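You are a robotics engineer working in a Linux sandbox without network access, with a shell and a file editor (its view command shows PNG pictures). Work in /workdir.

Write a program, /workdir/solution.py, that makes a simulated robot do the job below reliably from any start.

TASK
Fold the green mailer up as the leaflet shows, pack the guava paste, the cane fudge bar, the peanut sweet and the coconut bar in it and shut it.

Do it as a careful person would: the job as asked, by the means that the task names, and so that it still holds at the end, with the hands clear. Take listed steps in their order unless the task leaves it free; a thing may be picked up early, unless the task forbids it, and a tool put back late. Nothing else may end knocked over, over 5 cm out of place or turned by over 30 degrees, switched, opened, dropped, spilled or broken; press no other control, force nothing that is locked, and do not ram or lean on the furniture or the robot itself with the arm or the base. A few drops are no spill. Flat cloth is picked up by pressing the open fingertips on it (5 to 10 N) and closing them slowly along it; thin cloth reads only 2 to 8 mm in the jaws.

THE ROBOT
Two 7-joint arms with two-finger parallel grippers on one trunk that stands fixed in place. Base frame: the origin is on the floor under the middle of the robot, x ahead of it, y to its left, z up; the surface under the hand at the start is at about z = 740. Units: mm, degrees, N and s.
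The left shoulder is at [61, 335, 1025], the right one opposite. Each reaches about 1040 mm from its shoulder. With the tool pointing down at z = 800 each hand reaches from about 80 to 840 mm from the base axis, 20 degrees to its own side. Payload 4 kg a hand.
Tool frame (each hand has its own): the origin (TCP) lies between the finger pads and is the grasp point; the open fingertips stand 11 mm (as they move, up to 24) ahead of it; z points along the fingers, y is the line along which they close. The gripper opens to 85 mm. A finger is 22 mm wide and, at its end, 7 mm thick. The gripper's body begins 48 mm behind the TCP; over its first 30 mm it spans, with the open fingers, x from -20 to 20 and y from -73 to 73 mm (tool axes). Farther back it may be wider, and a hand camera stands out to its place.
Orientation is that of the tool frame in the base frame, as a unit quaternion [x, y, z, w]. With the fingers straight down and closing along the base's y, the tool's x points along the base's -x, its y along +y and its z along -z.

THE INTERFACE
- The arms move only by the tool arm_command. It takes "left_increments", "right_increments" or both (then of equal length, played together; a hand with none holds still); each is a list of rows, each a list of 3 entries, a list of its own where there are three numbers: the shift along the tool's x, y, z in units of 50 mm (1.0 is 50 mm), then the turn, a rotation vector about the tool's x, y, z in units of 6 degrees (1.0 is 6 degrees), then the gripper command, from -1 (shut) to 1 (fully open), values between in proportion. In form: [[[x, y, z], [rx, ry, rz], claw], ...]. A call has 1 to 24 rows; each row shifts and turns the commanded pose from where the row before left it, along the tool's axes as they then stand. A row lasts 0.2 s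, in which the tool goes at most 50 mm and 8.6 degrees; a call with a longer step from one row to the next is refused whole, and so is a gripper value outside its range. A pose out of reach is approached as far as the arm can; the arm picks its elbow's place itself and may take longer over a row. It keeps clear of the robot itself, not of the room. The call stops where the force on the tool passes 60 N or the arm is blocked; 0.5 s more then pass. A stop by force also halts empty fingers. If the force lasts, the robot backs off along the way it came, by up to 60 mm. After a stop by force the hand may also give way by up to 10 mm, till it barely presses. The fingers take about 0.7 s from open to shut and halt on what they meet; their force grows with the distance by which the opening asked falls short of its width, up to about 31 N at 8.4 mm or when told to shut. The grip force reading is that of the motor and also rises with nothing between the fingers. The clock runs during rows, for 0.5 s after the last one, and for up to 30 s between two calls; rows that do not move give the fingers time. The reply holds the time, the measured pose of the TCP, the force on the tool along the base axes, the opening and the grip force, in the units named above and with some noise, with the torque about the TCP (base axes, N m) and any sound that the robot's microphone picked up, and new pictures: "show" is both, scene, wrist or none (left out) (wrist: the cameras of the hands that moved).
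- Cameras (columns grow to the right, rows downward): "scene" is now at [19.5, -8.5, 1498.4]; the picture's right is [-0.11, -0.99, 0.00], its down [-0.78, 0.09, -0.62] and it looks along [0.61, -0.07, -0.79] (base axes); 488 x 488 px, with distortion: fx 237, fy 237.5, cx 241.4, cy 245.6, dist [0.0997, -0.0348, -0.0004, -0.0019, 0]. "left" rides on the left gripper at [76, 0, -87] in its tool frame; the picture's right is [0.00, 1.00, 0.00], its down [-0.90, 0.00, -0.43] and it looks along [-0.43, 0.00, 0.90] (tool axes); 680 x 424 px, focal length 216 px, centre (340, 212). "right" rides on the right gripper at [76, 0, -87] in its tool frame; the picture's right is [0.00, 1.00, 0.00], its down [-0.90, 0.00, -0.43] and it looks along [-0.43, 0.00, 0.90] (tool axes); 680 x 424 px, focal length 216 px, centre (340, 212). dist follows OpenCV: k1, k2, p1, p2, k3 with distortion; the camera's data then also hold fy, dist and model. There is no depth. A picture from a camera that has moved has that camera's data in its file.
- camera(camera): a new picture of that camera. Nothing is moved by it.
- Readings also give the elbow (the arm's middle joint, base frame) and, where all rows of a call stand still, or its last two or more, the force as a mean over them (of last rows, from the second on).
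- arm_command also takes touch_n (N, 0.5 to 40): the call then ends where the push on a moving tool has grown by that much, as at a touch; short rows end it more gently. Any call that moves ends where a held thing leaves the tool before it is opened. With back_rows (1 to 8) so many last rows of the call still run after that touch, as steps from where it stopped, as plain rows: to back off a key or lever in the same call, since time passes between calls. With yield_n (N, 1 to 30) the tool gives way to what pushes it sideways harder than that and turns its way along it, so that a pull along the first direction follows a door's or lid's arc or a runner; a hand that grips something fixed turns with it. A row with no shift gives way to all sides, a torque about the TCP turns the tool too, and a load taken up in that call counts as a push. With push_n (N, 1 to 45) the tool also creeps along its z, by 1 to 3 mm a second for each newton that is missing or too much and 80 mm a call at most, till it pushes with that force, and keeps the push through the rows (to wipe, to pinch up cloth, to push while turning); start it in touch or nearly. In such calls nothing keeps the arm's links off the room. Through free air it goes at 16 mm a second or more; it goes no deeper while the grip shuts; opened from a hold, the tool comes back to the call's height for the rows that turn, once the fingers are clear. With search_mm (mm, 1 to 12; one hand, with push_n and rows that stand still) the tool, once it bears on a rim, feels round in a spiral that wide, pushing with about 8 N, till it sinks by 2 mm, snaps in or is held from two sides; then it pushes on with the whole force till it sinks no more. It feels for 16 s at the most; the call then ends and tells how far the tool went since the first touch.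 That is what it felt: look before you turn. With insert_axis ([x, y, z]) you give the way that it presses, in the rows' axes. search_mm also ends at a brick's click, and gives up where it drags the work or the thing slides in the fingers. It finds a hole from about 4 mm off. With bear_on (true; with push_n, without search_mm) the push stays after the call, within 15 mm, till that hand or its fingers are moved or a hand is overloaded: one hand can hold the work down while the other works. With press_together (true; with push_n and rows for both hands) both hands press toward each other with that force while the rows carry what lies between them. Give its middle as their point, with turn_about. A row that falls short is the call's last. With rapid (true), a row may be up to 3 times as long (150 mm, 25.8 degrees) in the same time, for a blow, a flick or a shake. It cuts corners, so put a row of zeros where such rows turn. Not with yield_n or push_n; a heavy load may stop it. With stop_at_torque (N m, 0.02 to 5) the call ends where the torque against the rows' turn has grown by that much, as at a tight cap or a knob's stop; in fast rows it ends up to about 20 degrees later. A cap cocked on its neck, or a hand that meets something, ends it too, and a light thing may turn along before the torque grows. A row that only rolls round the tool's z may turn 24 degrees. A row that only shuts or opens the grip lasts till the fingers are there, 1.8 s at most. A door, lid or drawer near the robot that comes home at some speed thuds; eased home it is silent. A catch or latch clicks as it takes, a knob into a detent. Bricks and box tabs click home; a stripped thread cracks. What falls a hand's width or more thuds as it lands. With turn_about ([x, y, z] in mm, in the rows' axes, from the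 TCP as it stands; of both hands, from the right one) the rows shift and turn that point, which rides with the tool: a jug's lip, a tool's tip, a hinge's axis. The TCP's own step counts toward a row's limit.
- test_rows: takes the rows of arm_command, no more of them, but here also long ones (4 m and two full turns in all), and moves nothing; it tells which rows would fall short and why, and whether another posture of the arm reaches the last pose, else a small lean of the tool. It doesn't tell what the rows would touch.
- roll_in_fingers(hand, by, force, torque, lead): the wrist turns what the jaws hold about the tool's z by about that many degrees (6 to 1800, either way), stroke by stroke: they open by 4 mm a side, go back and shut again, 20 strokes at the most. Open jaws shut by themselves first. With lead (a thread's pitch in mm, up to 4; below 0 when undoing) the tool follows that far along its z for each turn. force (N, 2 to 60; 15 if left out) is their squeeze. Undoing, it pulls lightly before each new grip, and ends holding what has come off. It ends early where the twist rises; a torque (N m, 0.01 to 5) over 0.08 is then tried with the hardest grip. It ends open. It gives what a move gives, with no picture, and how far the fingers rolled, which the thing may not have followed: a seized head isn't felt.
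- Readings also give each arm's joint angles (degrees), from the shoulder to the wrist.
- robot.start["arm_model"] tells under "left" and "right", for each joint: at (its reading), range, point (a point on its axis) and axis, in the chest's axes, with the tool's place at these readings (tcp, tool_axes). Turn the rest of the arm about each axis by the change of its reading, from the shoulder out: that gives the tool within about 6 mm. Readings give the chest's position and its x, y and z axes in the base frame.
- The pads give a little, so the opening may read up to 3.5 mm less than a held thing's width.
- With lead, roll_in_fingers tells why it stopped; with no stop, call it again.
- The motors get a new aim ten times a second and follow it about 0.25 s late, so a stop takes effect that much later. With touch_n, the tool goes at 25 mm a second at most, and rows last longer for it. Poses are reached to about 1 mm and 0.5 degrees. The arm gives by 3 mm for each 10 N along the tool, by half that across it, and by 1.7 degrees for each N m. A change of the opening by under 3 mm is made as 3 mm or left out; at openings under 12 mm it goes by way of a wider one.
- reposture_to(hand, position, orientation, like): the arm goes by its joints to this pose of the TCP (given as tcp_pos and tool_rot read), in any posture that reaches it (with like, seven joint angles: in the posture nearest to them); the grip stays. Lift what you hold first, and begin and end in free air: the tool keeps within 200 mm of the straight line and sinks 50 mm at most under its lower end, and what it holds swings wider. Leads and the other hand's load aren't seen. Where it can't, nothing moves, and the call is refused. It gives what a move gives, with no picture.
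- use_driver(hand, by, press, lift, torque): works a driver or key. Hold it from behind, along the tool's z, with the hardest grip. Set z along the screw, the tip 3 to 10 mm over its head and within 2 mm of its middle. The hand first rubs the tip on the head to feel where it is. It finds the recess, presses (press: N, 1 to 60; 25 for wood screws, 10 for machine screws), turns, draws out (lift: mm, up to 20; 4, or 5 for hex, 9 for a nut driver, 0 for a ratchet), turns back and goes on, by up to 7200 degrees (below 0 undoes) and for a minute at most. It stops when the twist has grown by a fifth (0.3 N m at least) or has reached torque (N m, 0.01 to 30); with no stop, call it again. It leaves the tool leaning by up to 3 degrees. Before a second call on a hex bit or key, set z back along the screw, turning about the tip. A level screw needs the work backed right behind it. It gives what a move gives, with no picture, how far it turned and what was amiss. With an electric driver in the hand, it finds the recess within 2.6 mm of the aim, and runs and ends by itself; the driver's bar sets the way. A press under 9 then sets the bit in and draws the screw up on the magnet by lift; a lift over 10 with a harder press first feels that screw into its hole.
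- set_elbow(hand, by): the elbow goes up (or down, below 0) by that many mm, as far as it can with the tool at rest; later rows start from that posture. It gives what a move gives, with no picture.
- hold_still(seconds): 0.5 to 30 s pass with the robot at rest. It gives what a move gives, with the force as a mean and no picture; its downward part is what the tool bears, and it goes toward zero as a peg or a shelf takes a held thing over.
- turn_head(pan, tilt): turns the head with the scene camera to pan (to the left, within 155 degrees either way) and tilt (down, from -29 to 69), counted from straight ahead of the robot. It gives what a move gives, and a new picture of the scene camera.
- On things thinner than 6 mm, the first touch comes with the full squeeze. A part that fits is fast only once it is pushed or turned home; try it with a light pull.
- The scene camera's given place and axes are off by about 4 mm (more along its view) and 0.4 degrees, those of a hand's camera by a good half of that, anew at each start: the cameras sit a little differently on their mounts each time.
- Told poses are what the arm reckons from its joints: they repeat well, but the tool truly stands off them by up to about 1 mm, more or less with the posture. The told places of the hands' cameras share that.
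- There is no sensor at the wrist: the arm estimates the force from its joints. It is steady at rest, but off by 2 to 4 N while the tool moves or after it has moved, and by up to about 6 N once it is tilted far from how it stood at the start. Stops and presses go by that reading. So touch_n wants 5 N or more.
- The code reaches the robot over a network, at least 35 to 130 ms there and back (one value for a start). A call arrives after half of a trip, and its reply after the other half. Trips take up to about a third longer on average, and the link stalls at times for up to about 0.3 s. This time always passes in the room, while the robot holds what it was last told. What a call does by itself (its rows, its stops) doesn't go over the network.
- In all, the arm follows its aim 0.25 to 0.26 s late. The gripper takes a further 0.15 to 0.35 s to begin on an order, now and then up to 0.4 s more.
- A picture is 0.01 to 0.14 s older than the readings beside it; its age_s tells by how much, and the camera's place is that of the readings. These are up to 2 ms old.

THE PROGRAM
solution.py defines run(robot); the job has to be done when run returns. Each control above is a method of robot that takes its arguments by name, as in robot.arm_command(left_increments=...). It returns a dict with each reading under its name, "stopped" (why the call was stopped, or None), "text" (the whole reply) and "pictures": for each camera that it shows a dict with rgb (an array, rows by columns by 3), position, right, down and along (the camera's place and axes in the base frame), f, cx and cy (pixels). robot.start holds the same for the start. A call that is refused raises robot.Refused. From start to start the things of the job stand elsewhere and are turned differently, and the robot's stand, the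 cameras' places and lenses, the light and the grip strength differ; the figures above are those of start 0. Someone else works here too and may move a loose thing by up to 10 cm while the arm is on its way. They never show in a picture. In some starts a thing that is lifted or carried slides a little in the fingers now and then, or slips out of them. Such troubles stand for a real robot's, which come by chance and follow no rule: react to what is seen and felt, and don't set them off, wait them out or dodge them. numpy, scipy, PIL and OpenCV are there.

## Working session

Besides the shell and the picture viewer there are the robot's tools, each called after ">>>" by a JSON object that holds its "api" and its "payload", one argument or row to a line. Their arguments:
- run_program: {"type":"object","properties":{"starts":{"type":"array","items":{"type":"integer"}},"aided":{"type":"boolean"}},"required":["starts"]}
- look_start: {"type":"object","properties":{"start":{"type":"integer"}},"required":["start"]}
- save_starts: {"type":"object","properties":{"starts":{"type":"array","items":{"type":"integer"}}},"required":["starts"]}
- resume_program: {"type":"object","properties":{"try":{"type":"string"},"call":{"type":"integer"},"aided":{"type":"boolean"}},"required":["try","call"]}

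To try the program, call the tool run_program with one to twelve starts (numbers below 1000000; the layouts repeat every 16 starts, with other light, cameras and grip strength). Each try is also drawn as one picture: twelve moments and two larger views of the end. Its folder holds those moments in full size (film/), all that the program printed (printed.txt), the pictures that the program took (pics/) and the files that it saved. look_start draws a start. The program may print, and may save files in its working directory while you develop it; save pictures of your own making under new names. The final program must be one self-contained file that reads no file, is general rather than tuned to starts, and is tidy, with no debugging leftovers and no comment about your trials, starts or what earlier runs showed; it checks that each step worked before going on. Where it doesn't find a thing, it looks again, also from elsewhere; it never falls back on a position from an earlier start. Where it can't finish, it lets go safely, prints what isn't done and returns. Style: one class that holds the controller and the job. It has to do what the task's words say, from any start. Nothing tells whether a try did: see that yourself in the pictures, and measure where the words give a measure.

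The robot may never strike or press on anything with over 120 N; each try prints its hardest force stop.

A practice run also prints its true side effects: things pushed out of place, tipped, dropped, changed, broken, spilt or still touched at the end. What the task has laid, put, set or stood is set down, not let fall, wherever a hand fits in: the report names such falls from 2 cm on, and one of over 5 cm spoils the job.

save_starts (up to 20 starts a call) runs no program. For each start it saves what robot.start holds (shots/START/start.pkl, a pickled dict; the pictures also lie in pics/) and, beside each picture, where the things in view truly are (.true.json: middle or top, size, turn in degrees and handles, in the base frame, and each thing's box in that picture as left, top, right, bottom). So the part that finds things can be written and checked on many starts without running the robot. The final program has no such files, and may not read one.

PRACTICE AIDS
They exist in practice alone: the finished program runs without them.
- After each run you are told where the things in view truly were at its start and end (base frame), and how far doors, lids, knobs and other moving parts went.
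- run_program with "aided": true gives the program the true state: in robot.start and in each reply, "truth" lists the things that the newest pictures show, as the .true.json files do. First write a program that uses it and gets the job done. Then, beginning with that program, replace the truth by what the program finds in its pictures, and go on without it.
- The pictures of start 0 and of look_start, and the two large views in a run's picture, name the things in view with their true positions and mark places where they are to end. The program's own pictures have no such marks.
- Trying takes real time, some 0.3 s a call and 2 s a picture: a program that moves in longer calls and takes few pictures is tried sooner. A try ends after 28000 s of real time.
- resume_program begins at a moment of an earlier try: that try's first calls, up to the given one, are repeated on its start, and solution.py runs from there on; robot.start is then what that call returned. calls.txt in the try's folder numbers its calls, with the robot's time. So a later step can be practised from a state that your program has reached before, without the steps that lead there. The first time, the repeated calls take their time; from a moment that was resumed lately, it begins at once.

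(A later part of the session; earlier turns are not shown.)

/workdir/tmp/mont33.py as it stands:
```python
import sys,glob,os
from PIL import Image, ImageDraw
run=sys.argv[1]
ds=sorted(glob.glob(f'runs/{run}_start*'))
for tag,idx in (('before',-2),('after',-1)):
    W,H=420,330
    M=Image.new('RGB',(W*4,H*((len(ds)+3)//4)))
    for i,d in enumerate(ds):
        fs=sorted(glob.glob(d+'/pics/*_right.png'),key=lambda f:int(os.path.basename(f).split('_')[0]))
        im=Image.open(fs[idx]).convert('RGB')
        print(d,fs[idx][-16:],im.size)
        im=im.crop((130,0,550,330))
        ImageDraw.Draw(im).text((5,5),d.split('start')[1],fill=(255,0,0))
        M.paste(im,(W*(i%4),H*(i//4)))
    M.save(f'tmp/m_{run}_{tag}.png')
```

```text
truly, parts that move: green mailer left front ear turns from 90 (shut) to 0 (open) degrees: -0 at the start, -25.4 to 170.9 on the way, 89.5 at the end; green mailer right inner wall turns from 90 (shut) to 0 (open) degrees: 0 at the start, 0 to 108.8 on the way, 88.8 at the end; green mailer right wall top turns from 90 (shut) to 0 (open) degrees: 0 at the start, 0 to 99.2 on the way, 90.5 at the end; green mailer front wall turns from 90 (shut) to 0 (open) degrees: 0 at the start, -2.9 to 145.4 on the way, 89.3 at the end; green mailer right outer wall turns from 90 (shut) to 0 (open) degrees: -0 at the start, -0 to 90.4 on the way, 89.5 at the end; green mailer left outer wall turns from 90 (shut) to 0 (open) degrees: -0 at the start, -0 to 90.5 on the way, 89.5 at the end; green mailer left wall top turns from 90 (shut) to 0 (open) degrees: 0 at the start, 0 to 97.6 on the way, 88.2 at the end; green mailer right front ear turns from 90 (shut) to 0 (open) degrees: -0 at the start, -25.4 to 171.8 on the way, 89.5 at the end
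The mailer is folded, packed and shut.

start 147: the program ran to its end; ended at 692 s after 382 calls; force stops 0; side effects: none; picture: runs/048_start147/film.png
truly, at the start (base frame, mm): green mailer middle [543.0, -52.0, 741.0], turned -80.0 degrees; guava paste middle [770.0, 221.0, 750.0], turned -34.0 degrees; green mailer inside top [547.0, -51.0, 743.0], turned -80.0 degrees; cane fudge bar middle [482.0, 336.0, 750.0], turned -71.0 degrees; peanut sweet middle [728.0, -284.0, 749.0], turned -154.0 degrees; coconut bar middle [591.0, -328.0, 749.0], turned -46.0 degrees; green mailer right front ear middle [483.0, -178.0, 741.0], turned to -0.0 degrees (shut 90.0, open 0.0); green mailer right wall top middle [570.0, -204.0, 741.0], turned to 0.0 degrees (shut 90.0, open 0.0); green mailer right outer wall middle [565.0, -173.0, 741.0], turned to -0.0 degrees (shut 90.0, open 0.0); green mailer right inner wall middle [576.0, -236.0, 741.0], turned to 0.0 degrees (shut 90.0, open 0.0); green mailer left inner wall middle [510.0, 132.0, 741.0], turned to 0.0 degrees (shut 90.0, open 0.0); green mailer left wall top middle [516.0, 101.0, 741.0], turned to 0.0 degrees (shut 90.0, open 0.0); green mailer front wall middle [461.0, -67.0, 741.0], turned to 0.0 degrees (shut 90.0, open 0.0); green mailer right back ear middle [643.0, -149.0, 741.0], turned to 0.0 degrees (shut 90.0, open 0.0); green mailer left outer wall middle [521.0, 69.0, 741.0], turned to -0.0 degrees (shut 90.0, open 0.0); green mailer left back ear middle [603.0, 74.0, 741.0], turned to 0.0 degrees (shut 90.0, open 0.0)
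truly, at the end (base frame, mm): green mailer left wall top middle [591.0, 90.0, 800.0], turned to 89.5 degrees (shut 90.0, open 0.0); green mailer right wall top middle [599.0, -90.0, 800.0], turned to 87.6 degrees (shut 90.0, open 0.0); green mailer left outer wall middle [591.0, 93.0, 771.0], turned to 89.5 degrees (shut 90.0, open 0.0); green mailer right outer wall middle [599.0, -94.0, 771.0], turned to 89.5 degrees (shut 90.0, open 0.0); green mailer left lid wing middle [592.0, 82.0, 776.0], turned to 88.9 degrees (shut 90.0, open 0.0); green mailer left inner wall middle [591.0, 86.0, 771.0], turned to 89.8 degrees (shut 90.0, open 0.0); green mailer right lid wing middle [599.0, -83.0, 776.0], turned to 88.9 degrees (shut 90.0, open 0.0); green mailer right inner wall middle [599.0, -87.0, 771.0], turned to 91.7 degrees (shut 90.0, open 0.0); green mailer lid middle [595.0, 0.0, 797.0], turned to 91.5 degrees (shut 90.0, open 0.0); green mailer back wall middle [648.0, 2.0, 771.0], turned to 91.0 degrees (shut 90.0, open 0.0); green mailer front wall middle [541.0, -3.0, 770.0], turned to 89.3 degrees (shut 90.0, open 0.0); green mailer tuck flap middle [544.0, -3.0, 769.0], turned to 88.0 degrees (shut 90.0, open 0.0); clothes brush middle [560.0, -620.0, 755.0], turned -82.0 degrees
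truly, parts that move: green mailer right front ear turns from 90 (shut) to 0 (open) degrees: -0 at the start, -27.8 to 171.9 on the way, 89.5 at the end; green mailer right wall top turns from 90 (shut) to 0 (open) degrees: 0 at the start, 0 to 99.2 on the way, 87.6 at the end; green mailer right outer wall turns from 90 (shut) to 0 (open) degrees: -0 at the start, -0 to 90.4 on the way, 89.5 at the end; green mailer right inner wall turns from 90 (shut) to 0 (open) degrees: 0 at the start, 0 to 108.7 on the way, 91.7 at the end; green mailer left inner wall turns from 90 (shut) to 0 (open) degrees: 0 at the start, 0 to 108.1 on the way, 89.8 at the end; green mailer left wall top turns from 90 (shut) to 0 (open) degrees: 0 at the start, 0 to 95 on the way, 89.5 at the end; green mailer front wall turns from 90 (shut) to 0 (open) degrees: 0 at the start, -2.8 to 146.3 on the way, 89.3 at the end; green mailer right back ear turns from 90 (shut) to 0 (open) degrees: 0 at the start, -27 to 168.6 on the way, 89.5 at the end
The mailer is folded, packed and shut.

start 148: the program ran to its end; ended at 349 s after 178 calls; force stops 0; side effects: none; picture: runs/048_start148/film.png
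truly, at the start (base frame, mm): green mailer middle [541.0, -27.0, 741.0], turned -94.0 degrees; guava paste middle [527.0, 384.0, 750.0], turned -169.0 degrees; green mailer inside top [545.0, -27.0, 743.0], turned -94.0 degrees; cane fudge bar middle [697.0, 335.0, 750.0], turned 157.0 degrees; peanut sweet middle [769.0, -223.0, 749.0], turned -179.0 degrees; coconut bar middle [585.0, -348.0, 749.0], turned 168.0 degrees; green mailer right wall top middle [530.0, -182.0, 741.0], turned to 0.0 degrees (shut 90.0, open 0.0); green mailer right inner wall middle [528.0, -213.0, 741.0], turned to 0.0 degrees (shut 90.0, open 0.0); green mailer right outer wall middle [532.0, -149.0, 741.0], turned to -0.0 degrees (shut 90.0, open 0.0); green mailer right front ear middle [452.0, -135.0, 741.0], turned to -0.0 degrees (shut 90.0, open 0.0); green mailer right back ear middle [615.0, -146.0, 741.0], turned to 0.0 degrees (shut 90.0, open 0.0); green mailer left inner wall middle [553.0, 159.0, 741.0], turned to 0.0 degrees (shut 90.0, open 0.0); green mailer left wall top middle [551.0, 127.0, 741.0], turned to 0.0 degrees (shut 90.0, open 0.0); green mailer left outer wall middle [549.0, 95.0, 741.0], turned to -0.0 degrees (shut 90.0, open 0.0); green mailer left front ear middle [467.0, 92.0, 741.0], turned to -0.0 degrees (shut 90.0, open 0.0); green mailer front wall middle [458.0, -22.0, 741.0], turned to 0.0 degrees (shut 90.0, open 0.0)
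truly, at the end (base frame, mm): green mailer middle [461.0, 4.0, 741.0], turned -89.0 degrees; guava paste middle [527.0, 384.0, 750.0], turned -169.0 degrees; green mailer inside top [465.0, 4.0, 743.0], turned -89.0 degrees; cane fudge bar middle [650.0, 337.0, 750.0], turned 157.0 degrees; peanut sweet middle [769.0, -223.0, 749.0], turned -179.0 degrees; coconut bar middle [585.0, -348.0, 749.0], turned 168.0 degrees; green mailer left lid wing middle [539.0, 109.0, 850.0], turned to -0.5 degrees (shut 90.0, open 0.0); green mailer right lid wing middle [539.0, -98.0, 850.0], turned to 7.8 degrees (shut 90.0, open 0.0); green mailer tuck flap middle [558.0, 6.0, 925.0], turned to -0.0 degrees (shut 90.0, open 0.0); green mailer left inner wall middle [458.0, 191.0, 742.0], turned to 0.0 degrees (shut 90.0, open 0.0); green mailer right inner wall middle [463.0, -182.0, 742.0], turned to -0.0 degrees (shut 90.0, open 0.0); green mailer left wall top middle [459.0, 159.0, 742.0], turned to 0.1 degrees (shut 90.0, open 0.0); green mailer right wall top middle [463.0, -150.0, 742.0], turned to 0.1 degrees (shut 90.0, open 0.0); green mailer left back ear middle [497.0, 93.0, 774.0], turned to 93.3 degrees (shut 90.0, open 0.0); green mailer right back ear middle [499.0, -84.0, 774.0], turned to 93.5 degrees (shut 90.0, open 0.0); green mailer left outer wall middle [459.0, 127.0, 742.0], turned to 0.0 degrees (shut 90.0, open 0.0)
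truly, parts that move: green mailer right wall top turns from 90 (shut) to 0 (open) degrees: 0 at the start, 0 to 0.1 on the way, 0.1 at the end; green mailer right inner wall turns from 90 (shut) to 0 (open) degrees: 0 at the start, 0 to 0 on the way, -0 at the end; green mailer right outer wall turns from 90 (shut) to 0 (open) degrees: -0 at the start, -0 to -0 on the way, 0 at the end; green mailer right front ear turns from 90 (shut) to 0 (open) degrees: -0 at the start, -27.3 to 167.2 on the way, 88.2 at the end; green mailer right back ear turns from 90 (shut) to 0 (open) degrees: 0 at the start, -25 to 171.4 on the way, 93.5 at the end; green mailer left inner wall turns from 90 (shut) to 0 (open) degrees: 0 at the start, 0 to 0 on the way, 0 at the end; green mailer left wall top turns from 90 (shut) to 0 (open) degrees: 0 at the start, 0 to 0.1 on the way, 0.1 at the end; green mailer left outer wall turns from 90 (shut) to 0 (open) degrees: -0 at the start, -0 to -0 on the way, 0 at the end
Trouble in turning the left ears in: an ear is not turned in
Trouble in turning the left ears in: an ear is not turned in
Trouble in turning the left ears in: an ear is not turned in
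Not done: turning the left ears in; squaring the walls; sliding the box out; rolling the left side in; rolling the right side in; moving the box back from the edge; packing the sweets; shutting the lid

start 149: the program ran to its end; ended at 681 s after 400 calls; force stops 0; side effects: none; picture: runs/048_start149/film.png
truly, at the start (base frame, mm): green mailer middle [559.0, -18.0, 741.0], turned -108.0 degrees; guava paste middle [643.0, 394.0, 750.0], turned -101.0 degrees; green mailer inside top [563.0, -19.0, 743.0], turned -108.0 degrees; cane fudge bar middle [817.0, 178.0, 750.0], turned -113.0 degrees; peanut sweet middle [481.0, -312.0, 749.0], turned -47.0 degrees; coconut bar middle [742.0, -303.0, 749.0], turned 82.0 degrees; green mailer left front ear middle [517.0, 116.0, 741.0], turned to -0.0 degrees (shut 90.0, open 0.0); green mailer left inner wall middle [618.0, 159.0, 741.0], turned to 0.0 degrees (shut 90.0, open 0.0); green mailer left wall top middle [608.0, 129.0, 741.0], turned to 0.0 degrees (shut 90.0, open 0.0); green mailer left outer wall middle [598.0, 98.0, 741.0], turned to -0.0 degrees (shut 90.0, open 0.0); green mailer right front ear middle [445.0, -100.0, 741.0], turned to -0.0 degrees (shut 90.0, open 0.0); green mailer right inner wall middle [500.0, -195.0, 741.0], turned to 0.0 degrees (shut 90.0, open 0.0); green mailer front wall middle [480.0, 8.0, 741.0], turned to 0.0 degrees (shut 90.0, open 0.0); green mailer right wall top middle [510.0, -165.0, 741.0], turned to 0.0 degrees (shut 90.0, open 0.0); green mailer right outer wall middle [520.0, -134.0, 741.0], turned to -0.0 degrees (shut 90.0, open 0.0); green mailer left back ear middle [672.0, 64.0, 741.0], turned to 0.0 degrees (shut 90.0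, open 0.0)
truly, at the end (base frame, mm): green mailer left wall top middle [594.0, 89.0, 799.0], turned to 92.7 degrees (shut 90.0, open 0.0); green mailer right wall top middle [598.0, -92.0, 799.0], turned to 93.7 degrees (shut 90.0, open 0.0); green mailer left outer wall middle [594.0, 92.0, 771.0], turned to 89.5 degrees (shut 90.0, open 0.0); green mailer right outer wall middle [598.0, -95.0, 771.0], turned to 89.5 degrees (shut 90.0, open 0.0); green mailer left lid wing middle [595.0, 81.0, 776.0], turned to 88.9 degrees (shut 90.0, open 0.0); green mailer right lid wing middle [599.0, -84.0, 776.0], turned to 88.9 degrees (shut 90.0, open 0.0); green mailer left inner wall middle [594.0, 85.0, 771.0], turned to 86.6 degrees (shut 90.0, open 0.0); green mailer right inner wall middle [598.0, -88.0, 771.0], turned to 85.6 degrees (shut 90.0, open 0.0); green mailer lid middle [596.0, -2.0, 797.0], turned to 91.5 degrees (shut 90.0, open 0.0); green mailer back wall middle [649.0, 0.0, 771.0], turned to 91.0 degrees (shut 90.0, open 0.0); green mailer front wall middle [542.0, -3.0, 770.0], turned to 89.3 degrees (shut 90.0, open 0.0); green mailer tuck flap middle [545.0, -3.0, 769.0], turned to 88.0 degrees (shut 90.0, open 0.0); leaflet middle [930.0, -94.0, 873.0], turned -86.0 degrees; clothes brush middle [560.0, -620.0, 755.0], turned -82.0 degrees
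truly, parts that move: green mailer left front ear turns from 90 (shut) to 0 (open) degrees: -0 at the start, -27.5 to 172 on the way, 89.5 at the end; green mailer left inner wall turns from 90 (shut) to 0 (open) degrees: 0 at the start, 0 to 108.5 on the way, 86.6 at the end; green mailer left wall top turns from 90 (shut) to 0 (open) degrees: 0 at the start, 0 to 97.1 on the way, 92.7 at the end; green mailer left outer wall turns from 90 (shut) to 0 (open) degrees: -0 at the start, -0 to 90.6 on the way, 89.5 at the end; green mailer right front ear turns from 90 (shut) to 0 (open) degrees: -0 at the start, -27.5 to 171.8 on the way, 89.5 at the end; green mailer right inner wall turns from 90 (shut) to 0 (open) degrees: 0 at the start, 0 to 108.3 on the way, 85.6 at the end; green mailer front wall turns from 90 (shut) to 0 (open) degrees: 0 at the start, -2.9 to 146.1 on the way, 89.3 at the end; green mailer right wall top turns from 90 (shut) to 0 (open) degrees: 0 at the start, 0 to 98.6 on the way, 93.7 at the end
The mailer is folded, packed and shut.

start 150: the program ran to its end; ended at 735 s after 480 calls; force stops 0; side effects: none; picture: runs/048_start150/film.png
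truly, at the start (base frame, mm): green mailer middle [649.0, -67.0, 741.0], turned 57.0 degrees; guava paste middle [517.0, 295.0, 750.0], turned 157.0 degrees; green mailer inside top [646.0, -64.0, 743.0], turned 57.0 degrees; cane fudge bar middle [653.0, 260.0, 750.0], turned 170.0 degrees; peanut sweet middle [700.0, -321.0, 749.0], turned -152.0 degrees; coconut bar middle [478.0, -285.0, 749.0], turned 4.0 degrees; green mailer left inner wall middle [548.0, -223.0, 741.0], turned to 0.0 degrees (shut 90.0, open 0.0); green mailer right lid wing middle [566.0, 110.0, 741.0], turned to 0.0 degrees (shut 90.0, open 0.0); green mailer left wall top middle [565.0, -197.0, 741.0], turned to 0.0 degrees (shut 90.0, open 0.0); green mailer tuck flap middle [446.0, 65.0, 741.0], turned to -0.0 degrees (shut 90.0, open 0.0); green mailer left outer wall middle [582.0, -169.0, 741.0], turned to -0.0 degrees (shut 90.0, open 0.0); green mailer lid middle [511.0, 23.0, 741.0], turned to -0.0 degrees (shut 90.0, open 0.0); green mailer left back ear middle [519.0, -118.0, 741.0], turned to 0.0 degrees (shut 90.0, open 0.0); green mailer right back ear middle [642.0, 73.0, 741.0], turned to 0.0 degrees (shut 90.0, open 0.0); green mailer left front ear middle [656.0, -206.0, 741.0], turned to -0.0 degrees (shut 90.0, open 0.0); green mailer back wall middle [579.0, -21.0, 741.0], turned to -0.0 degrees (shut 90.0, open 0.0)
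truly, at the end (base frame, mm): green mailer left wall top middle [589.0, 91.0, 800.0], turned to 86.8 degrees (shut 90.0, open 0.0); green mailer right wall top middle [596.0, -90.0, 800.0], turned to 90.0 degrees (shut 90.0, open 0.0); green mailer left outer wall middle [589.0, 94.0, 771.0], turned to 89.5 degrees (shut 90.0, open 0.0); green mailer right outer wall middle [596.0, -93.0, 771.0], turned to 89.5 degrees (shut 90.0, open 0.0); green mailer left lid wing middle [590.0, 83.0, 776.0], turned to 88.9 degrees (shut 90.0, open 0.0); green mailer right lid wing middle [596.0, -82.0, 776.0], turned to 88.9 degrees (shut 90.0, open 0.0); green mailer left inner wall middle [589.0, 87.0, 771.0], turned to 92.5 degrees (shut 90.0, open 0.0); green mailer right inner wall middle [596.0, -86.0, 771.0], turned to 89.3 degrees (shut 90.0, open 0.0); green mailer lid middle [593.0, 1.0, 797.0], turned to 91.5 degrees (shut 90.0, open 0.0); green mailer back wall middle [646.0, 3.0, 771.0], turned to 91.0 degrees (shut 90.0, open 0.0); green mailer front wall middle [538.0, -1.0, 770.0], turned to 89.3 degrees (shut 90.0, open 0.0); green mailer tuck flap middle [541.0, -1.0, 769.0], turned to 88.0 degrees (shut 90.0, open 0.0); leaflet middle [953.0, -98.0, 873.0], turned -92.0 degrees; clothes brush middle [560.0, -620.0, 755.0], turned -82.0 degrees
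truly, parts that move: green mailer left inner wall turns from 90 (shut) to 0 (open) degrees: 0 at the start, 0 to 109 on the way, 92.5 at the end; green mailer right lid wing turns from 90 (shut) to 0 (open) degrees: 0 at the start, 0 to 92.3 on the way, 88.9 at the end; green mailer left wall top turns from 90 (shut) to 0 (open) degrees: 0 at the start, 0 to 96.1 on the way, 86.8 at the end; green mailer tuck flap turns from 90 (shut) to 0 (open) degrees: -0 at the start, -0 to 112.8 on the way, 88 at the end; green mailer left outer wall turns from 90 (shut) to 0 (open) degrees: -0 at the start, -0 to 90.5 on the way, 89.5 at the end; green mailer lid turns from 90 (shut) to 0 (open) degrees: -0 at the start, -10.6 to 91.5 on the way, 91.5 at the end; green mailer left back ear turns from 90 (shut) to 0 (open) degrees: 0 at the start, -27.9 to 170.4 on the way, 89.5 at the end; green mailer right back ear turns from 90 (shut) to 0 (open) degrees: 0 at the start, -27.9 to 169.2 on the way, 89.5 at the end
The mailer is folded, packed and shut.

start 151: the program ran to its end; ended at 844 s after 480 calls; force stops 0; side effects: none; picture: runs/048_start151/film.png
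truly, at the start (base frame, mm): green mailer middle [572.0, -114.0, 741.0], turned -75.0 degrees; guava paste middle [535.0, 185.0, 750.0], turned -59.0 degrees; green mailer inside top [576.0, -113.0, 743.0], turned -75.0 degrees; cane fudge bar middle [714.0, 202.0, 750.0], turned 14.0 degrees; peanut sweet middle [520.0, -349.0, 749.0], turned -44.0 degrees; coconut bar middle [773.0, -356.0, 749.0], turned -69.0 degrees; green mailer right front ear middle [523.0, -245.0, 741.0], turned to -0.0 degrees (shut 90.0, open 0.0); green mailer right inner wall middle [621.0, -294.0, 741.0], turned to 0.0 degrees (shut 90.0, open 0.0); green mailer right wall top middle [613.0, -264.0, 741.0], turned to 0.0 degrees (shut 90.0, open 0.0); green mailer right outer wall middle [604.0, -232.0, 741.0], turned to -0.0 degrees (shut 90.0, open 0.0); green mailer left inner wall middle [523.0, 66.0, 741.0], turned to 0.0 degrees (shut 90.0, open 0.0); green mailer left wall top middle [531.0, 35.0, 741.0], turned to 0.0 degrees (shut 90.0, open 0.0); green mailer left front ear middle [463.0, -26.0, 741.0], turned to -0.0 degrees (shut 90.0, open 0.0); green mailer left outer wall middle [540.0, 4.0, 741.0], turned to -0.0 degrees (shut 90.0, open 0.0); green mailer front wall middle [492.0, -136.0, 741.0], turned to 0.0 degrees (shut 90.0, open 0.0); green mailer right back ear middle [681.0, -202.0, 741.0], turned to 0.0 degrees (shut 90.0, open 0.0)
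truly, at the end (base frame, mm): green mailer left wall top middle [591.0, 86.0, 800.0], turned to 90.5 degrees (shut 90.0, open 0.0); green mailer right wall top middle [595.0, -94.0, 799.0], turned to 93.8 degrees (shut 90.0, open 0.0); green mailer right outer wall middle [595.0, -97.0, 771.0], turned to 89.5 degrees (shut 90.0, open 0.0); green mailer left outer wall middle [591.0, 90.0, 771.0], turned to 89.5 degrees (shut 90.0, open 0.0); green mailer right lid wing middle [596.0, -86.0, 776.0], turned to 88.9 degrees (shut 90.0, open 0.0); green mailer left lid wing middle [592.0, 79.0, 776.0], turned to 88.9 degrees (shut 90.0, open 0.0); green mailer left inner wall middle [591.0, 83.0, 771.0], turned to 88.8 degrees (shut 90.0, open 0.0); green mailer right inner wall middle [595.0, -90.0, 771.0], turned to 85.5 degrees (shut 90.0, open 0.0); green mailer lid middle [594.0, -4.0, 797.0], turned to 91.5 degrees (shut 90.0, open 0.0); green mailer back wall middle [646.0, -3.0, 771.0], turned to 91.0 degrees (shut 90.0, open 0.0); green mailer front wall middle [539.0, -5.0, 770.0], turned to 89.3 degrees (shut 90.0, open 0.0); green mailer tuck flap middle [542.0, -5.0, 769.0], turned to 88.0 degrees (shut 90.0, open 0.0); leaflet middle [956.0, -212.0, 873.0], turned -93.0 degrees
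truly, parts that move: green mailer right front ear turns from 90 (shut) to 0 (open) degrees: -0 at the start, -27.9 to 171.4 on the way, 89.5 at the end; green mailer right inner wall turns from 90 (shut) to 0 (open) degrees: 0 at the start, 0 to 107.9 on the way, 85.5 at the end; green mailer right wall top turns from 90 (shut) to 0 (open) degrees: 0 at the start, 0 to 98.9 on the way, 93.8 at the end; green mailer right outer wall turns from 90 (shut) to 0 (open) degrees: -0 at the start, -0 to 90.4 on the way, 89.5 at the end; green mailer left inner wall turns from 90 (shut) to 0 (open) degrees: 0 at the start, 0 to 110.1 on the way, 88.8 at the end; green mailer left wall top turns from 90 (shut) to 0 (open) degrees: 0 at the start, 0 to 96 on the way, 90.5 at the end; green mailer left front ear turns from 90 (shut) to 0 (open) degrees: -0 at the start, -27.9 to 170 on the way, 89.5 at the end; green mailer left outer wall turns from 90 (shut) to 0 (open) degrees: -0 at the start, -0 to 90.5 on the way, 89.5 at the end
The mailer is folded, packed and shut.

start 152: the program ran to its end; ended at 734 s after 423 calls; force stops 0; side effects: none; picture: runs/048_start152/film.png
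truly, at the start (base frame, mm): green mailer middle [578.0, -11.0, 741.0], turned -53.0 degrees; guava paste middle [803.0, 299.0, 750.0], turned -64.0 degrees; green mailer inside top [582.0, -8.0, 743.0], turned -53.0 degrees; cane fudge bar middle [596.0, 225.0, 750.0], turned 68.0 degrees; peanut sweet middle [599.0, -327.0, 749.0], turned 136.0 degrees; coconut bar middle [471.0, -269.0, 749.0], turned -103.0 degrees; green mailer right front ear middle [581.0, -151.0, 741.0], turned to -0.0 degrees (shut 90.0, open 0.0); green mailer left inner wall middle [467.0, 139.0, 741.0], turned to 0.0 degrees (shut 90.0, open 0.0); green mailer left wall top middle [486.0, 113.0, 741.0], turned to 0.0 degrees (shut 90.0, open 0.0); green mailer left back ear middle [576.0, 129.0, 741.0], turned to 0.0 degrees (shut 90.0, open 0.0); green mailer left outer wall middle [505.0, 87.0, 741.0], turned to -0.0 degrees (shut 90.0, open 0.0); green mailer front wall middle [512.0, -60.0, 741.0], turned to 0.0 degrees (shut 90.0, open 0.0); green mailer left lid wing middle [649.0, 171.0, 741.0], turned to 0.0 degrees (shut 90.0, open 0.0); green mailer right outer wall middle [652.0, -109.0, 741.0], turned to -0.0 degrees (shut 90.0, open 0.0); green mailer right wall top middle [671.0, -135.0, 741.0], turned to 0.0 degrees (shut 90.0, open 0.0); green mailer left front ear middle [445.0, 32.0, 741.0], turned to -0.0 degrees (shut 90.0, open 0.0)
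truly, at the end (base frame, mm): green mailer right wall top middle [595.0, -91.0, 799.0], turned to 93.1 degrees (shut 90.0, open 0.0); green mailer left wall top middle [591.0, 90.0, 799.0], turned to 92.3 degrees (shut 90.0, open 0.0); green mailer right outer wall middle [595.0, -94.0, 771.0], turned to 89.5 degrees (shut 90.0, open 0.0); green mailer left outer wall middle [591.0, 93.0, 771.0], turned to 89.5 degrees (shut 90.0, open 0.0); green mailer right lid wing middle [596.0, -83.0, 776.0], turned to 88.9 degrees (shut 90.0, open 0.0); green mailer left lid wing middle [592.0, 82.0, 776.0], turned to 88.9 degrees (shut 90.0, open 0.0); green mailer right inner wall middle [595.0, -87.0, 771.0], turned to 86.2 degrees (shut 90.0, open 0.0); green mailer left inner wall middle [591.0, 86.0, 771.0], turned to 87.0 degrees (shut 90.0, open 0.0); green mailer lid middle [594.0, -1.0, 797.0], turned to 91.5 degrees (shut 90.0, open 0.0); green mailer back wall middle [646.0, 1.0, 771.0], turned to 91.0 degrees (shut 90.0, open 0.0); green mailer front wall middle [539.0, -2.0, 770.0], turned to 89.3 degrees (shut 90.0, open 0.0); green mailer tuck flap middle [542.0, -2.0, 769.0], turned to 88.0 degrees (shut 90.0, open 0.0); clothes brush middle [560.0, -620.0, 755.0], turned -82.0 degrees
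truly, parts that move: green mailer right front ear turns from 90 (shut) to 0 (open) degrees: -0 at the start, -26.3 to 172 on the way, 89.5 at the end; green mailer left inner wall turns from 90 (shut) to 0 (open) degrees: 0 at the start, 0 to 108.2 on the way, 87 at the end; green mailer left wall top turns from 90 (shut) to 0 (open) degrees: 0 at the start, 0 to 97.4 on the way, 92.3 at the end; green mailer left back ear turns from 90 (shut) to 0 (open) degrees: 0 at the start, -27.9 to 169.7 on the way, 89.5 at the end; green mailer left outer wall turns from 90 (shut) to 0 (open) degrees: -0 at the start, -0 to 90.5 on the way, 89.5 at the end; green mailer front wall turns from 90 (shut) to 0 (open) degrees: 0 at the start, -2.9 to 145.7 on the way, 89.3 at the end; green mailer left lid wing turns from 90 (shut) to 0 (open) degrees: 0 at the start, -0.5 to 92.1 on the way, 88.9 at the end; green mailer right outer wall turns from 90 (shut) to 0 (open) degrees: -0 at the start, -0 to 90.5 on the way, 89.5 at the end
The mailer is folded, packed and shut.

start 153: the program ran to its end; ended at 718 s after 398 calls; force stops 0; side effects: none; picture: runs/048_start153/film.png
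truly, at the start (base frame, mm): green mailer middle [582.0, 45.0, 741.0], turned -85.0 degrees; guava paste middle [639.0, 301.0, 750.0], turned -105.0 degrees; green mailer inside top [586.0, 46.0, 743.0], turned -85.0 degrees; cane fudge bar middle [461.0, 252.0, 750.0], turned 164.0 degrees; peanut sweet middle [744.0, -169.0, 749.0], turned -25.0 degrees; coconut bar middle [766.0, -373.0, 749.0], turned 6.0 degrees; green mailer right inner wall middle [597.0, -141.0, 741.0], turned to 0.0 degrees (shut 90.0, open 0.0); green mailer right front ear middle [509.0, -74.0, 741.0], turned to -0.0 degrees (shut 90.0, open 0.0); green mailer left front ear middle [491.0, 152.0, 741.0], turned to -0.0 degrees (shut 90.0, open 0.0); green mailer right wall top middle [594.0, -109.0, 741.0], turned to 0.0 degrees (shut 90.0, open 0.0); green mailer left wall top middle [570.0, 200.0, 741.0], turned to 0.0 degrees (shut 90.0, open 0.0); green mailer left inner wall middle [567.0, 231.0, 741.0], turned to 0.0 degrees (shut 90.0, open 0.0); green mailer left outer wall middle [572.0, 167.0, 741.0], turned to -0.0 degrees (shut 90.0, open 0.0); green mailer right outer wall middle [592.0, -77.0, 741.0], turned to -0.0 degrees (shut 90.0, open 0.0); green mailer left back ear middle [654.0, 165.0, 741.0], turned to 0.0 degrees (shut 90.0, open 0.0); green mailer right back ear middle [672.0, -62.0, 741.0], turned to 0.0 degrees (shut 90.0, open 0.0)
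truly, at the end (base frame, mm): green mailer left wall top middle [589.0, 91.0, 799.0], turned to 90.6 degrees (shut 90.0, open 0.0); green mailer right wall top middle [593.0, -90.0, 799.0], turned to 93.0 degrees (shut 90.0, open 0.0); green mailer left outer wall middle [589.0, 94.0, 771.0], turned to 89.5 degrees (shut 90.0, open 0.0); green mailer right outer wall middle [593.0, -93.0, 771.0], turned to 89.5 degrees (shut 90.0, open 0.0); green mailer left lid wing middle [590.0, 83.0, 776.0], turned to 88.9 degrees (shut 90.0, open 0.0); green mailer right lid wing middle [594.0, -82.0, 776.0], turned to 88.9 degrees (shut 90.0, open 0.0); green mailer left inner wall middle [589.0, 87.0, 771.0], turned to 88.7 degrees (shut 90.0, open 0.0); green mailer right inner wall middle [593.0, -86.0, 771.0], turned to 86.3 degrees (shut 90.0, open 0.0); green mailer lid middle [591.0, 1.0, 797.0], turned to 91.4 degrees (shut 90.0, open 0.0); green mailer back wall middle [644.0, 2.0, 771.0], turned to 91.2 degrees (shut 90.0, open 0.0); green mailer front wall middle [537.0, -1.0, 770.0], turned to 89.2 degrees (shut 90.0, open 0.0); green mailer tuck flap middle [540.0, -1.0, 769.0], turned to 88.2 degrees (shut 90.0, open 0.0); leaflet middle [951.0, -74.0, 873.0], turned -88.0 degrees; clothes brush middle [560.0, -620.0, 755.0], turned -82.0 degrees
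truly, parts that move: green mailer right inner wall turns from 90 (shut) to 0 (open) degrees: 0 at the start, 0 to 109.2 on the way, 86.3 at the end; green mailer right front ear turns from 90 (shut) to 0 (open) degrees: -0 at the start, -24.9 to 172 on the way, 89.5 at the end; green mailer left front ear turns from 90 (shut) to 0 (open) degrees: -0 at the start, -24.9 to 171.1 on the way, 89.5 at the end; green mailer right wall top turns from 90 (shut) to 0 (open) degrees: 0 at the start, 0 to 99.1 on the way, 93 at the end; green mailer left wall top turns from 90 (shut) to 0 (open) degrees: 0 at the start, 0 to 95.1 on the way, 90.6 at the end; green mailer left inner wall turns from 90 (shut) to 0 (open) degrees: 0 at the start, 0 to 109.2 on the way, 88.7 at the end; green mailer left outer wall turns from 90 (shut) to 0 (open) degrees: -0 at the start, -0 to 90.5 on the way, 89.5 at the end; green mailer right outer wall turns from 90 (shut) to 0 (open) degrees: -0 at the start, -0 to 90.4 on the way, 89.5 at the end
The mailer is folded, packed and shut.

start 154: the program ran to its end; ended at 637 s after 347 calls; force stops 0; side effects: none; picture: runs/048_start154/film.png
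truly, at the start (base frame, mm): green mailer middle [569.0, -45.0, 741.0], turned -87.0 degrees; guava paste middle [524.0, 336.0, 750.0], turned -89.0 degrees; green mailer inside top [573.0, -44.0, 743.0], turned -87.0 degrees; cane fudge bar middle [772.0, 323.0, 750.0], turned -90.0 degrees; peanut sweet middle [505.0, -361.0, 749.0], turned 149.0 degrees; coconut bar middle [772.0, -266.0, 749.0], turned 136.0 degrees; green mailer right front ear middle [494.0, -163.0, 741.0], turned to -0.0 degrees (shut 90.0, open 0.0); green mailer left inner wall middle [559.0, 142.0, 741.0], turned to 0.0 degrees (shut 90.0, open 0.0); green mailer left wall top middle [561.0, 110.0, 741.0], turned to 0.0 degrees (shut 90.0, open 0.0); green mailer right wall top middle [578.0, -199.0, 741.0], turned to 0.0 degrees (shut 90.0, open 0.0); green mailer right inner wall middle [580.0, -231.0, 741.0], turned to 0.0 degrees (shut 90.0, open 0.0); green mailer right outer wall middle [576.0, -167.0, 741.0], turned to -0.0 degrees (shut 90.0, open 0.0); green mailer left outer wall middle [563.0, 78.0, 741.0], turned to -0.0 degrees (shut 90.0, open 0.0); green mailer left front ear middle [482.0, 64.0, 741.0], turned to -0.0 degrees (shut 90.0, open 0.0); green mailer left back ear middle [645.0, 73.0, 741.0], turned to 0.0 degrees (shut 90.0, open 0.0); green mailer front wall middle [487.0, -49.0, 741.0], turned to 0.0 degrees (shut 90.0, open 0.0)
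truly, at the end (base frame, mm): green mailer left wall top middle [591.0, 88.0, 799.0], turned to 92.9 degrees (shut 90.0, open 0.0); green mailer right wall top middle [596.0, -92.0, 799.0], turned to 93.8 degrees (shut 90.0, open 0.0); green mailer left outer wall middle [591.0, 92.0, 771.0], turned to 89.5 degrees (shut 90.0, open 0.0); green mailer right outer wall middle [596.0, -95.0, 771.0], turned to 89.5 degrees (shut 90.0, open 0.0); green mailer left lid wing middle [592.0, 80.0, 776.0], turned to 88.9 degrees (shut 90.0, open 0.0); green mailer right lid wing middle [596.0, -84.0, 776.0], turned to 88.9 degrees (shut 90.0, open 0.0); green mailer left inner wall middle [591.0, 84.0, 771.0], turned to 86.4 degrees (shut 90.0, open 0.0); green mailer right inner wall middle [596.0, -88.0, 771.0], turned to 85.4 degrees (shut 90.0, open 0.0); green mailer lid middle [594.0, -2.0, 797.0], turned to 91.5 degrees (shut 90.0, open 0.0); green mailer back wall middle [647.0, -1.0, 771.0], turned to 91.0 degrees (shut 90.0, open 0.0); green mailer front wall middle [539.0, -3.0, 770.0], turned to 89.3 degrees (shut 90.0, open 0.0); green mailer tuck flap middle [542.0, -3.0, 769.0], turned to 88.1 degrees (shut 90.0, open 0.0); clothes brush middle [560.0, -620.0, 755.0], turned -82.0 degrees
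truly, parts that move: green mailer right front ear turns from 90 (shut) to 0 (open) degrees: -0 at the start, -24.8 to 171 on the way, 89.5 at the end; green mailer left inner wall turns from 90 (shut) to 0 (open) degrees: 0 at the start, 0 to 108.4 on the way, 86.4 at the end; green mailer left wall top turns from 90 (shut) to 0 (open) degrees: 0 at the start, 0 to 95.5 on the way, 92.9 at the end; green mailer right wall top turns from 90 (shut) to 0 (open) degrees: 0 at the start, 0 to 99.1 on the way, 93.8 at the end; green mailer right inner wall turns from 90 (shut) to 0 (open) degrees: 0 at the start, 0 to 107 on the way, 85.4 at the end; green mailer right outer wall turns from 90 (shut) to 0 (open) degrees: -0 at the start, -0 to 90.4 on the way, 89.5 at the end; green mailer left outer wall turns from 90 (shut) to 0 (open) degrees: -0 at the start, -0 to 90.5 on the way, 89.5 at the end; green mailer left front ear turns from 90 (shut) to 0 (open) degrees: -0 at the start, -24.8 to 169.6 on the way, 89.5 at the end
The mailer is folded, packed and shut.

start 155: the program ran to its end; ended at 738 s after 445 calls; force stops 0; side effects: none; picture: runs/048_start155/film.png
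truly, at the start (base frame, mm): green mailer middle [570.0, -106.0, 741.0], turned -111.0 degrees; guava paste middle [833.0, 140.0, 750.0], turned -118.0 degrees; green mailer inside top [574.0, -107.0, 743.0], turned -111.0 degrees; cane fudge bar middle [632.0, 192.0, 750.0], turned -99.0 degrees; peanut sweet middle [635.0, -471.0, 749.0], turned -76.0 degrees; coconut bar middle [829.0, -419.0, 749.0], turned 19.0 degrees; green mailer right inner wall middle [503.0, -280.0, 741.0], turned to 0.0 degrees (shut 90.0, open 0.0); green mailer right wall top middle [514.0, -250.0, 741.0], turned to 0.0 degrees (shut 90.0, open 0.0); green mailer right outer wall middle [526.0, -220.0, 741.0], turned to -0.0 degrees (shut 90.0, open 0.0); green mailer left front ear middle [535.0, 30.0, 741.0], turned to -0.0 degrees (shut 90.0, open 0.0); green mailer right front ear middle [453.0, -182.0, 741.0], turned to -0.0 degrees (shut 90.0, open 0.0); green mailer left inner wall middle [638.0, 68.0, 741.0], turned to 0.0 degrees (shut 90.0, open 0.0); green mailer left wall top middle [626.0, 39.0, 741.0], turned to 0.0 degrees (shut 90.0, open 0.0); green mailer right back ear middle [605.0, -241.0, 741.0], turned to 0.0 degrees (shut 90.0, open 0.0); green mailer left outer wall middle [615.0, 8.0, 741.0], turned to -0.0 degrees (shut 90.0, open 0.0); green mailer front wall middle [493.0, -76.0, 741.0], turned to 0.0 degrees (shut 90.0, open 0.0)
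truly, at the end (base frame, mm): green mailer left wall top middle [591.0, 92.0, 800.0], turned to 87.0 degrees (shut 90.0, open 0.0); green mailer right wall top middle [599.0, -88.0, 800.0], turned to 85.9 degrees (shut 90.0, open 0.0); green mailer left outer wall middle [591.0, 95.0, 771.0], turned to 89.5 degrees (shut 90.0, open 0.0); green mailer right outer wall middle [599.0, -92.0, 771.0], turned to 89.5 degrees (shut 90.0, open 0.0); green mailer left lid wing middle [592.0, 84.0, 776.0], turned to 88.9 degrees (shut 90.0, open 0.0); green mailer right lid wing middle [600.0, -80.0, 776.0], turned to 88.9 degrees (shut 90.0, open 0.0); green mailer left inner wall middle [591.0, 88.0, 771.0], turned to 92.3 degrees (shut 90.0, open 0.0); green mailer right inner wall middle [599.0, -84.0, 772.0], turned to 93.4 degrees (shut 90.0, open 0.0); green mailer lid middle [596.0, 2.0, 797.0], turned to 91.5 degrees (shut 90.0, open 0.0); green mailer back wall middle [649.0, 4.0, 771.0], turned to 91.0 degrees (shut 90.0, open 0.0); green mailer front wall middle [541.0, 0.0, 770.0], turned to 89.3 degrees (shut 90.0, open 0.0); green mailer tuck flap middle [544.0, 0.0, 769.0], turned to 88.0 degrees (shut 90.0, open 0.0)
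truly, parts that move: green mailer right inner wall turns from 90 (shut) to 0 (open) degrees: 0 at the start, 0 to 107.4 on the way, 93.4 at the end; green mailer right wall top turns from 90 (shut) to 0 (open) degrees: 0 at the start, 0 to 99.3 on the way, 85.9 at the end; green mailer right outer wall turns from 90 (shut) to 0 (open) degrees: -0 at the start, -0 to 90.4 on the way, 89.5 at the end; green mailer left front ear turns from 90 (shut) to 0 (open) degrees: -0 at the start, -22.7 to 169.5 on the way, 89.5 at the end; green mailer right front ear turns from 90 (shut) to 0 (open) degrees: -0 at the start, -22.7 to 172 on the way, 89.5 at the end; green mailer left inner wall turns from 90 (shut) to 0 (open) degrees: 0 at the start, 0 to 108.7 on the way, 92.3 at the end; green mailer left wall top turns from 90 (shut) to 0 (open) degrees: 0 at the start, 0 to 97.7 on the way, 87 at the end; green mailer right back ear turns from 90 (shut) to 0 (open) degrees: 0 at the start, -27.9 to 167 on the way, 89.5 at the end
The mailer is folded, packed and shut.
```

```bash
cd /workdir && python3 tmp/mont33.py 048; ls runs/048_start148 runs/048_start148/pics | tail -40; cat runs/048_start148/printed.txt; tail -70 runs/048_start148/calls.txt | cut -c1-200
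```

```text
runs/048_start144 cs/413_right.png (680, 424)
runs/048_start145 cs/363_right.png (680, 424)
runs/048_start146 cs/392_right.png (680, 424)
runs/048_start147 cs/372_right.png (680, 424)
runs/048_start148 cs/113_right.png (680, 424)
runs/048_start149 cs/390_right.png (680, 424)
runs/048_start150 cs/464_right.png (680, 424)
runs/048_start151 cs/464_right.png (680, 424)
runs/048_start152 cs/410_right.png (680, 424)
runs/048_start153 cs/389_right.png (680, 424)
runs/048_start154 cs/333_right.png (680, 424)
runs/048_start155 cs/432_right.png (680, 424)
runs/048_start144 cs/453_right.png (680, 424)
runs/048_start145 cs/403_right.png (680, 424)
runs/048_start146 cs/432_right.png (680, 424)
runs/048_start147 cs/412_right.png (680, 424)
runs/048_start148 cs/126_right.png (680, 424)
runs/048_start149 cs/430_right.png (680, 424)
runs/048_start150 cs/504_right.png (680, 424)
runs/048_start151 cs/503_right.png (680, 424)
runs/048_start152 cs/450_right.png (680, 424)
runs/048_start153 cs/429_right.png (680, 424)
runs/048_start154 cs/373_right.png (680, 424)
runs/048_start155 cs/472_right.png (680, 424)
076_right.json
076_right.png
077_left.json
077_left.png
094_scene.json
094_scene.png
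095_right.json
095_right.png
112_scene.json
112_scene.png
113_right.json
113_right.png
125_scene.json
125_scene.png
126_right.json
126_right.png
132_scene.json
132_scene.png
133_left.json
133_left.png
145_scene.json
145_scene.png
146_left.json
146_left.png
161_scene.json
161_scene.png
162_left.json
162_left.png
168_scene.json
168_scene.png
169_left.json
169_left.png
184_scene.json
184_scene.png
185_left.json
185_left.png
191_scene.json
191_scene.png
192_left.json
192_left.png
Trouble in turning the left ears in: an ear is not turned in
Trouble in turning the left ears in: an ear is not turned in
Trouble in turning the left ears in: an ear is not turned in
Not done: turning the left ears in; squaring the walls; sliding the box out; rolling the left side in; rolling the right side in; moving the box back from the edge; packing the sweets; shutting the lid
109 204.7 s arm_command
110 206.8 s arm_command
111 207.9 s arm_command
112 209.1 s arm_command
113 209.1 s camera
114 209.2 s camera
115 211.7 s arm_command
116 217.2 s arm_command
117 219.7 s arm_command
118 221.8 s arm_command
119 224.5 s arm_command
120 229.8 s arm_command
121 232.0 s arm_command
122 233.6 s arm_command
123 235.2 s arm_command
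124 235.2 s camera
125 235.3 s camera
126 237.1 s arm_command
127 237.8 s arm_command
128 239.6 s arm_command
129 241.3 s arm_command
130 242.1 s arm_command
131 243.8 s arm_command
132 246.3 s arm_command
133 256.6 s reposture_to
134 257.8 s reposture_to
135 258.6 s arm_command
136 262.1 s arm_command
137 263.2 s arm_command
138 265.0 s arm_command
139 265.0 s camera
140 265.1 s camera
141 268.0 s arm_command
142 273.2 s arm_command
143 275.2 s arm_command
144 276.5 s arm_command
145 278.9 s arm_command
146 278.9 s camera
147 279.0 s camera
148 280.8 s arm_command
149 281.5 s arm_command
150 283.3 s arm_command
151 285.0 s arm_command
152 286.5 s arm_command
153 288.3 s arm_command
154 291.5 s arm_command
155 293.0 s reposture_to
156 303.5 s reposture_to
157 304.2 s arm_command
158 307.1 s arm_command
159 308.3 s arm_command
160 310.8 s arm_command
161 311.1 s camera
162 311.1 s camera
163 314.2 s arm_command
164 319.2 s arm_command
165 321.0 s arm_command
166 322.3 s arm_command
167 324.7 s arm_command
168 324.7 s camera
169 324.8 s camera
170 326.5 s arm_command
171 327.3 s arm_command
172 329.0 s arm_command
173 330.8 s arm_command
174 331.5 s arm_command
175 333.3 s arm_command
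176 335.6 s arm_command
177 337.1 s reposture_to
178 348.8 s reposture_to
```

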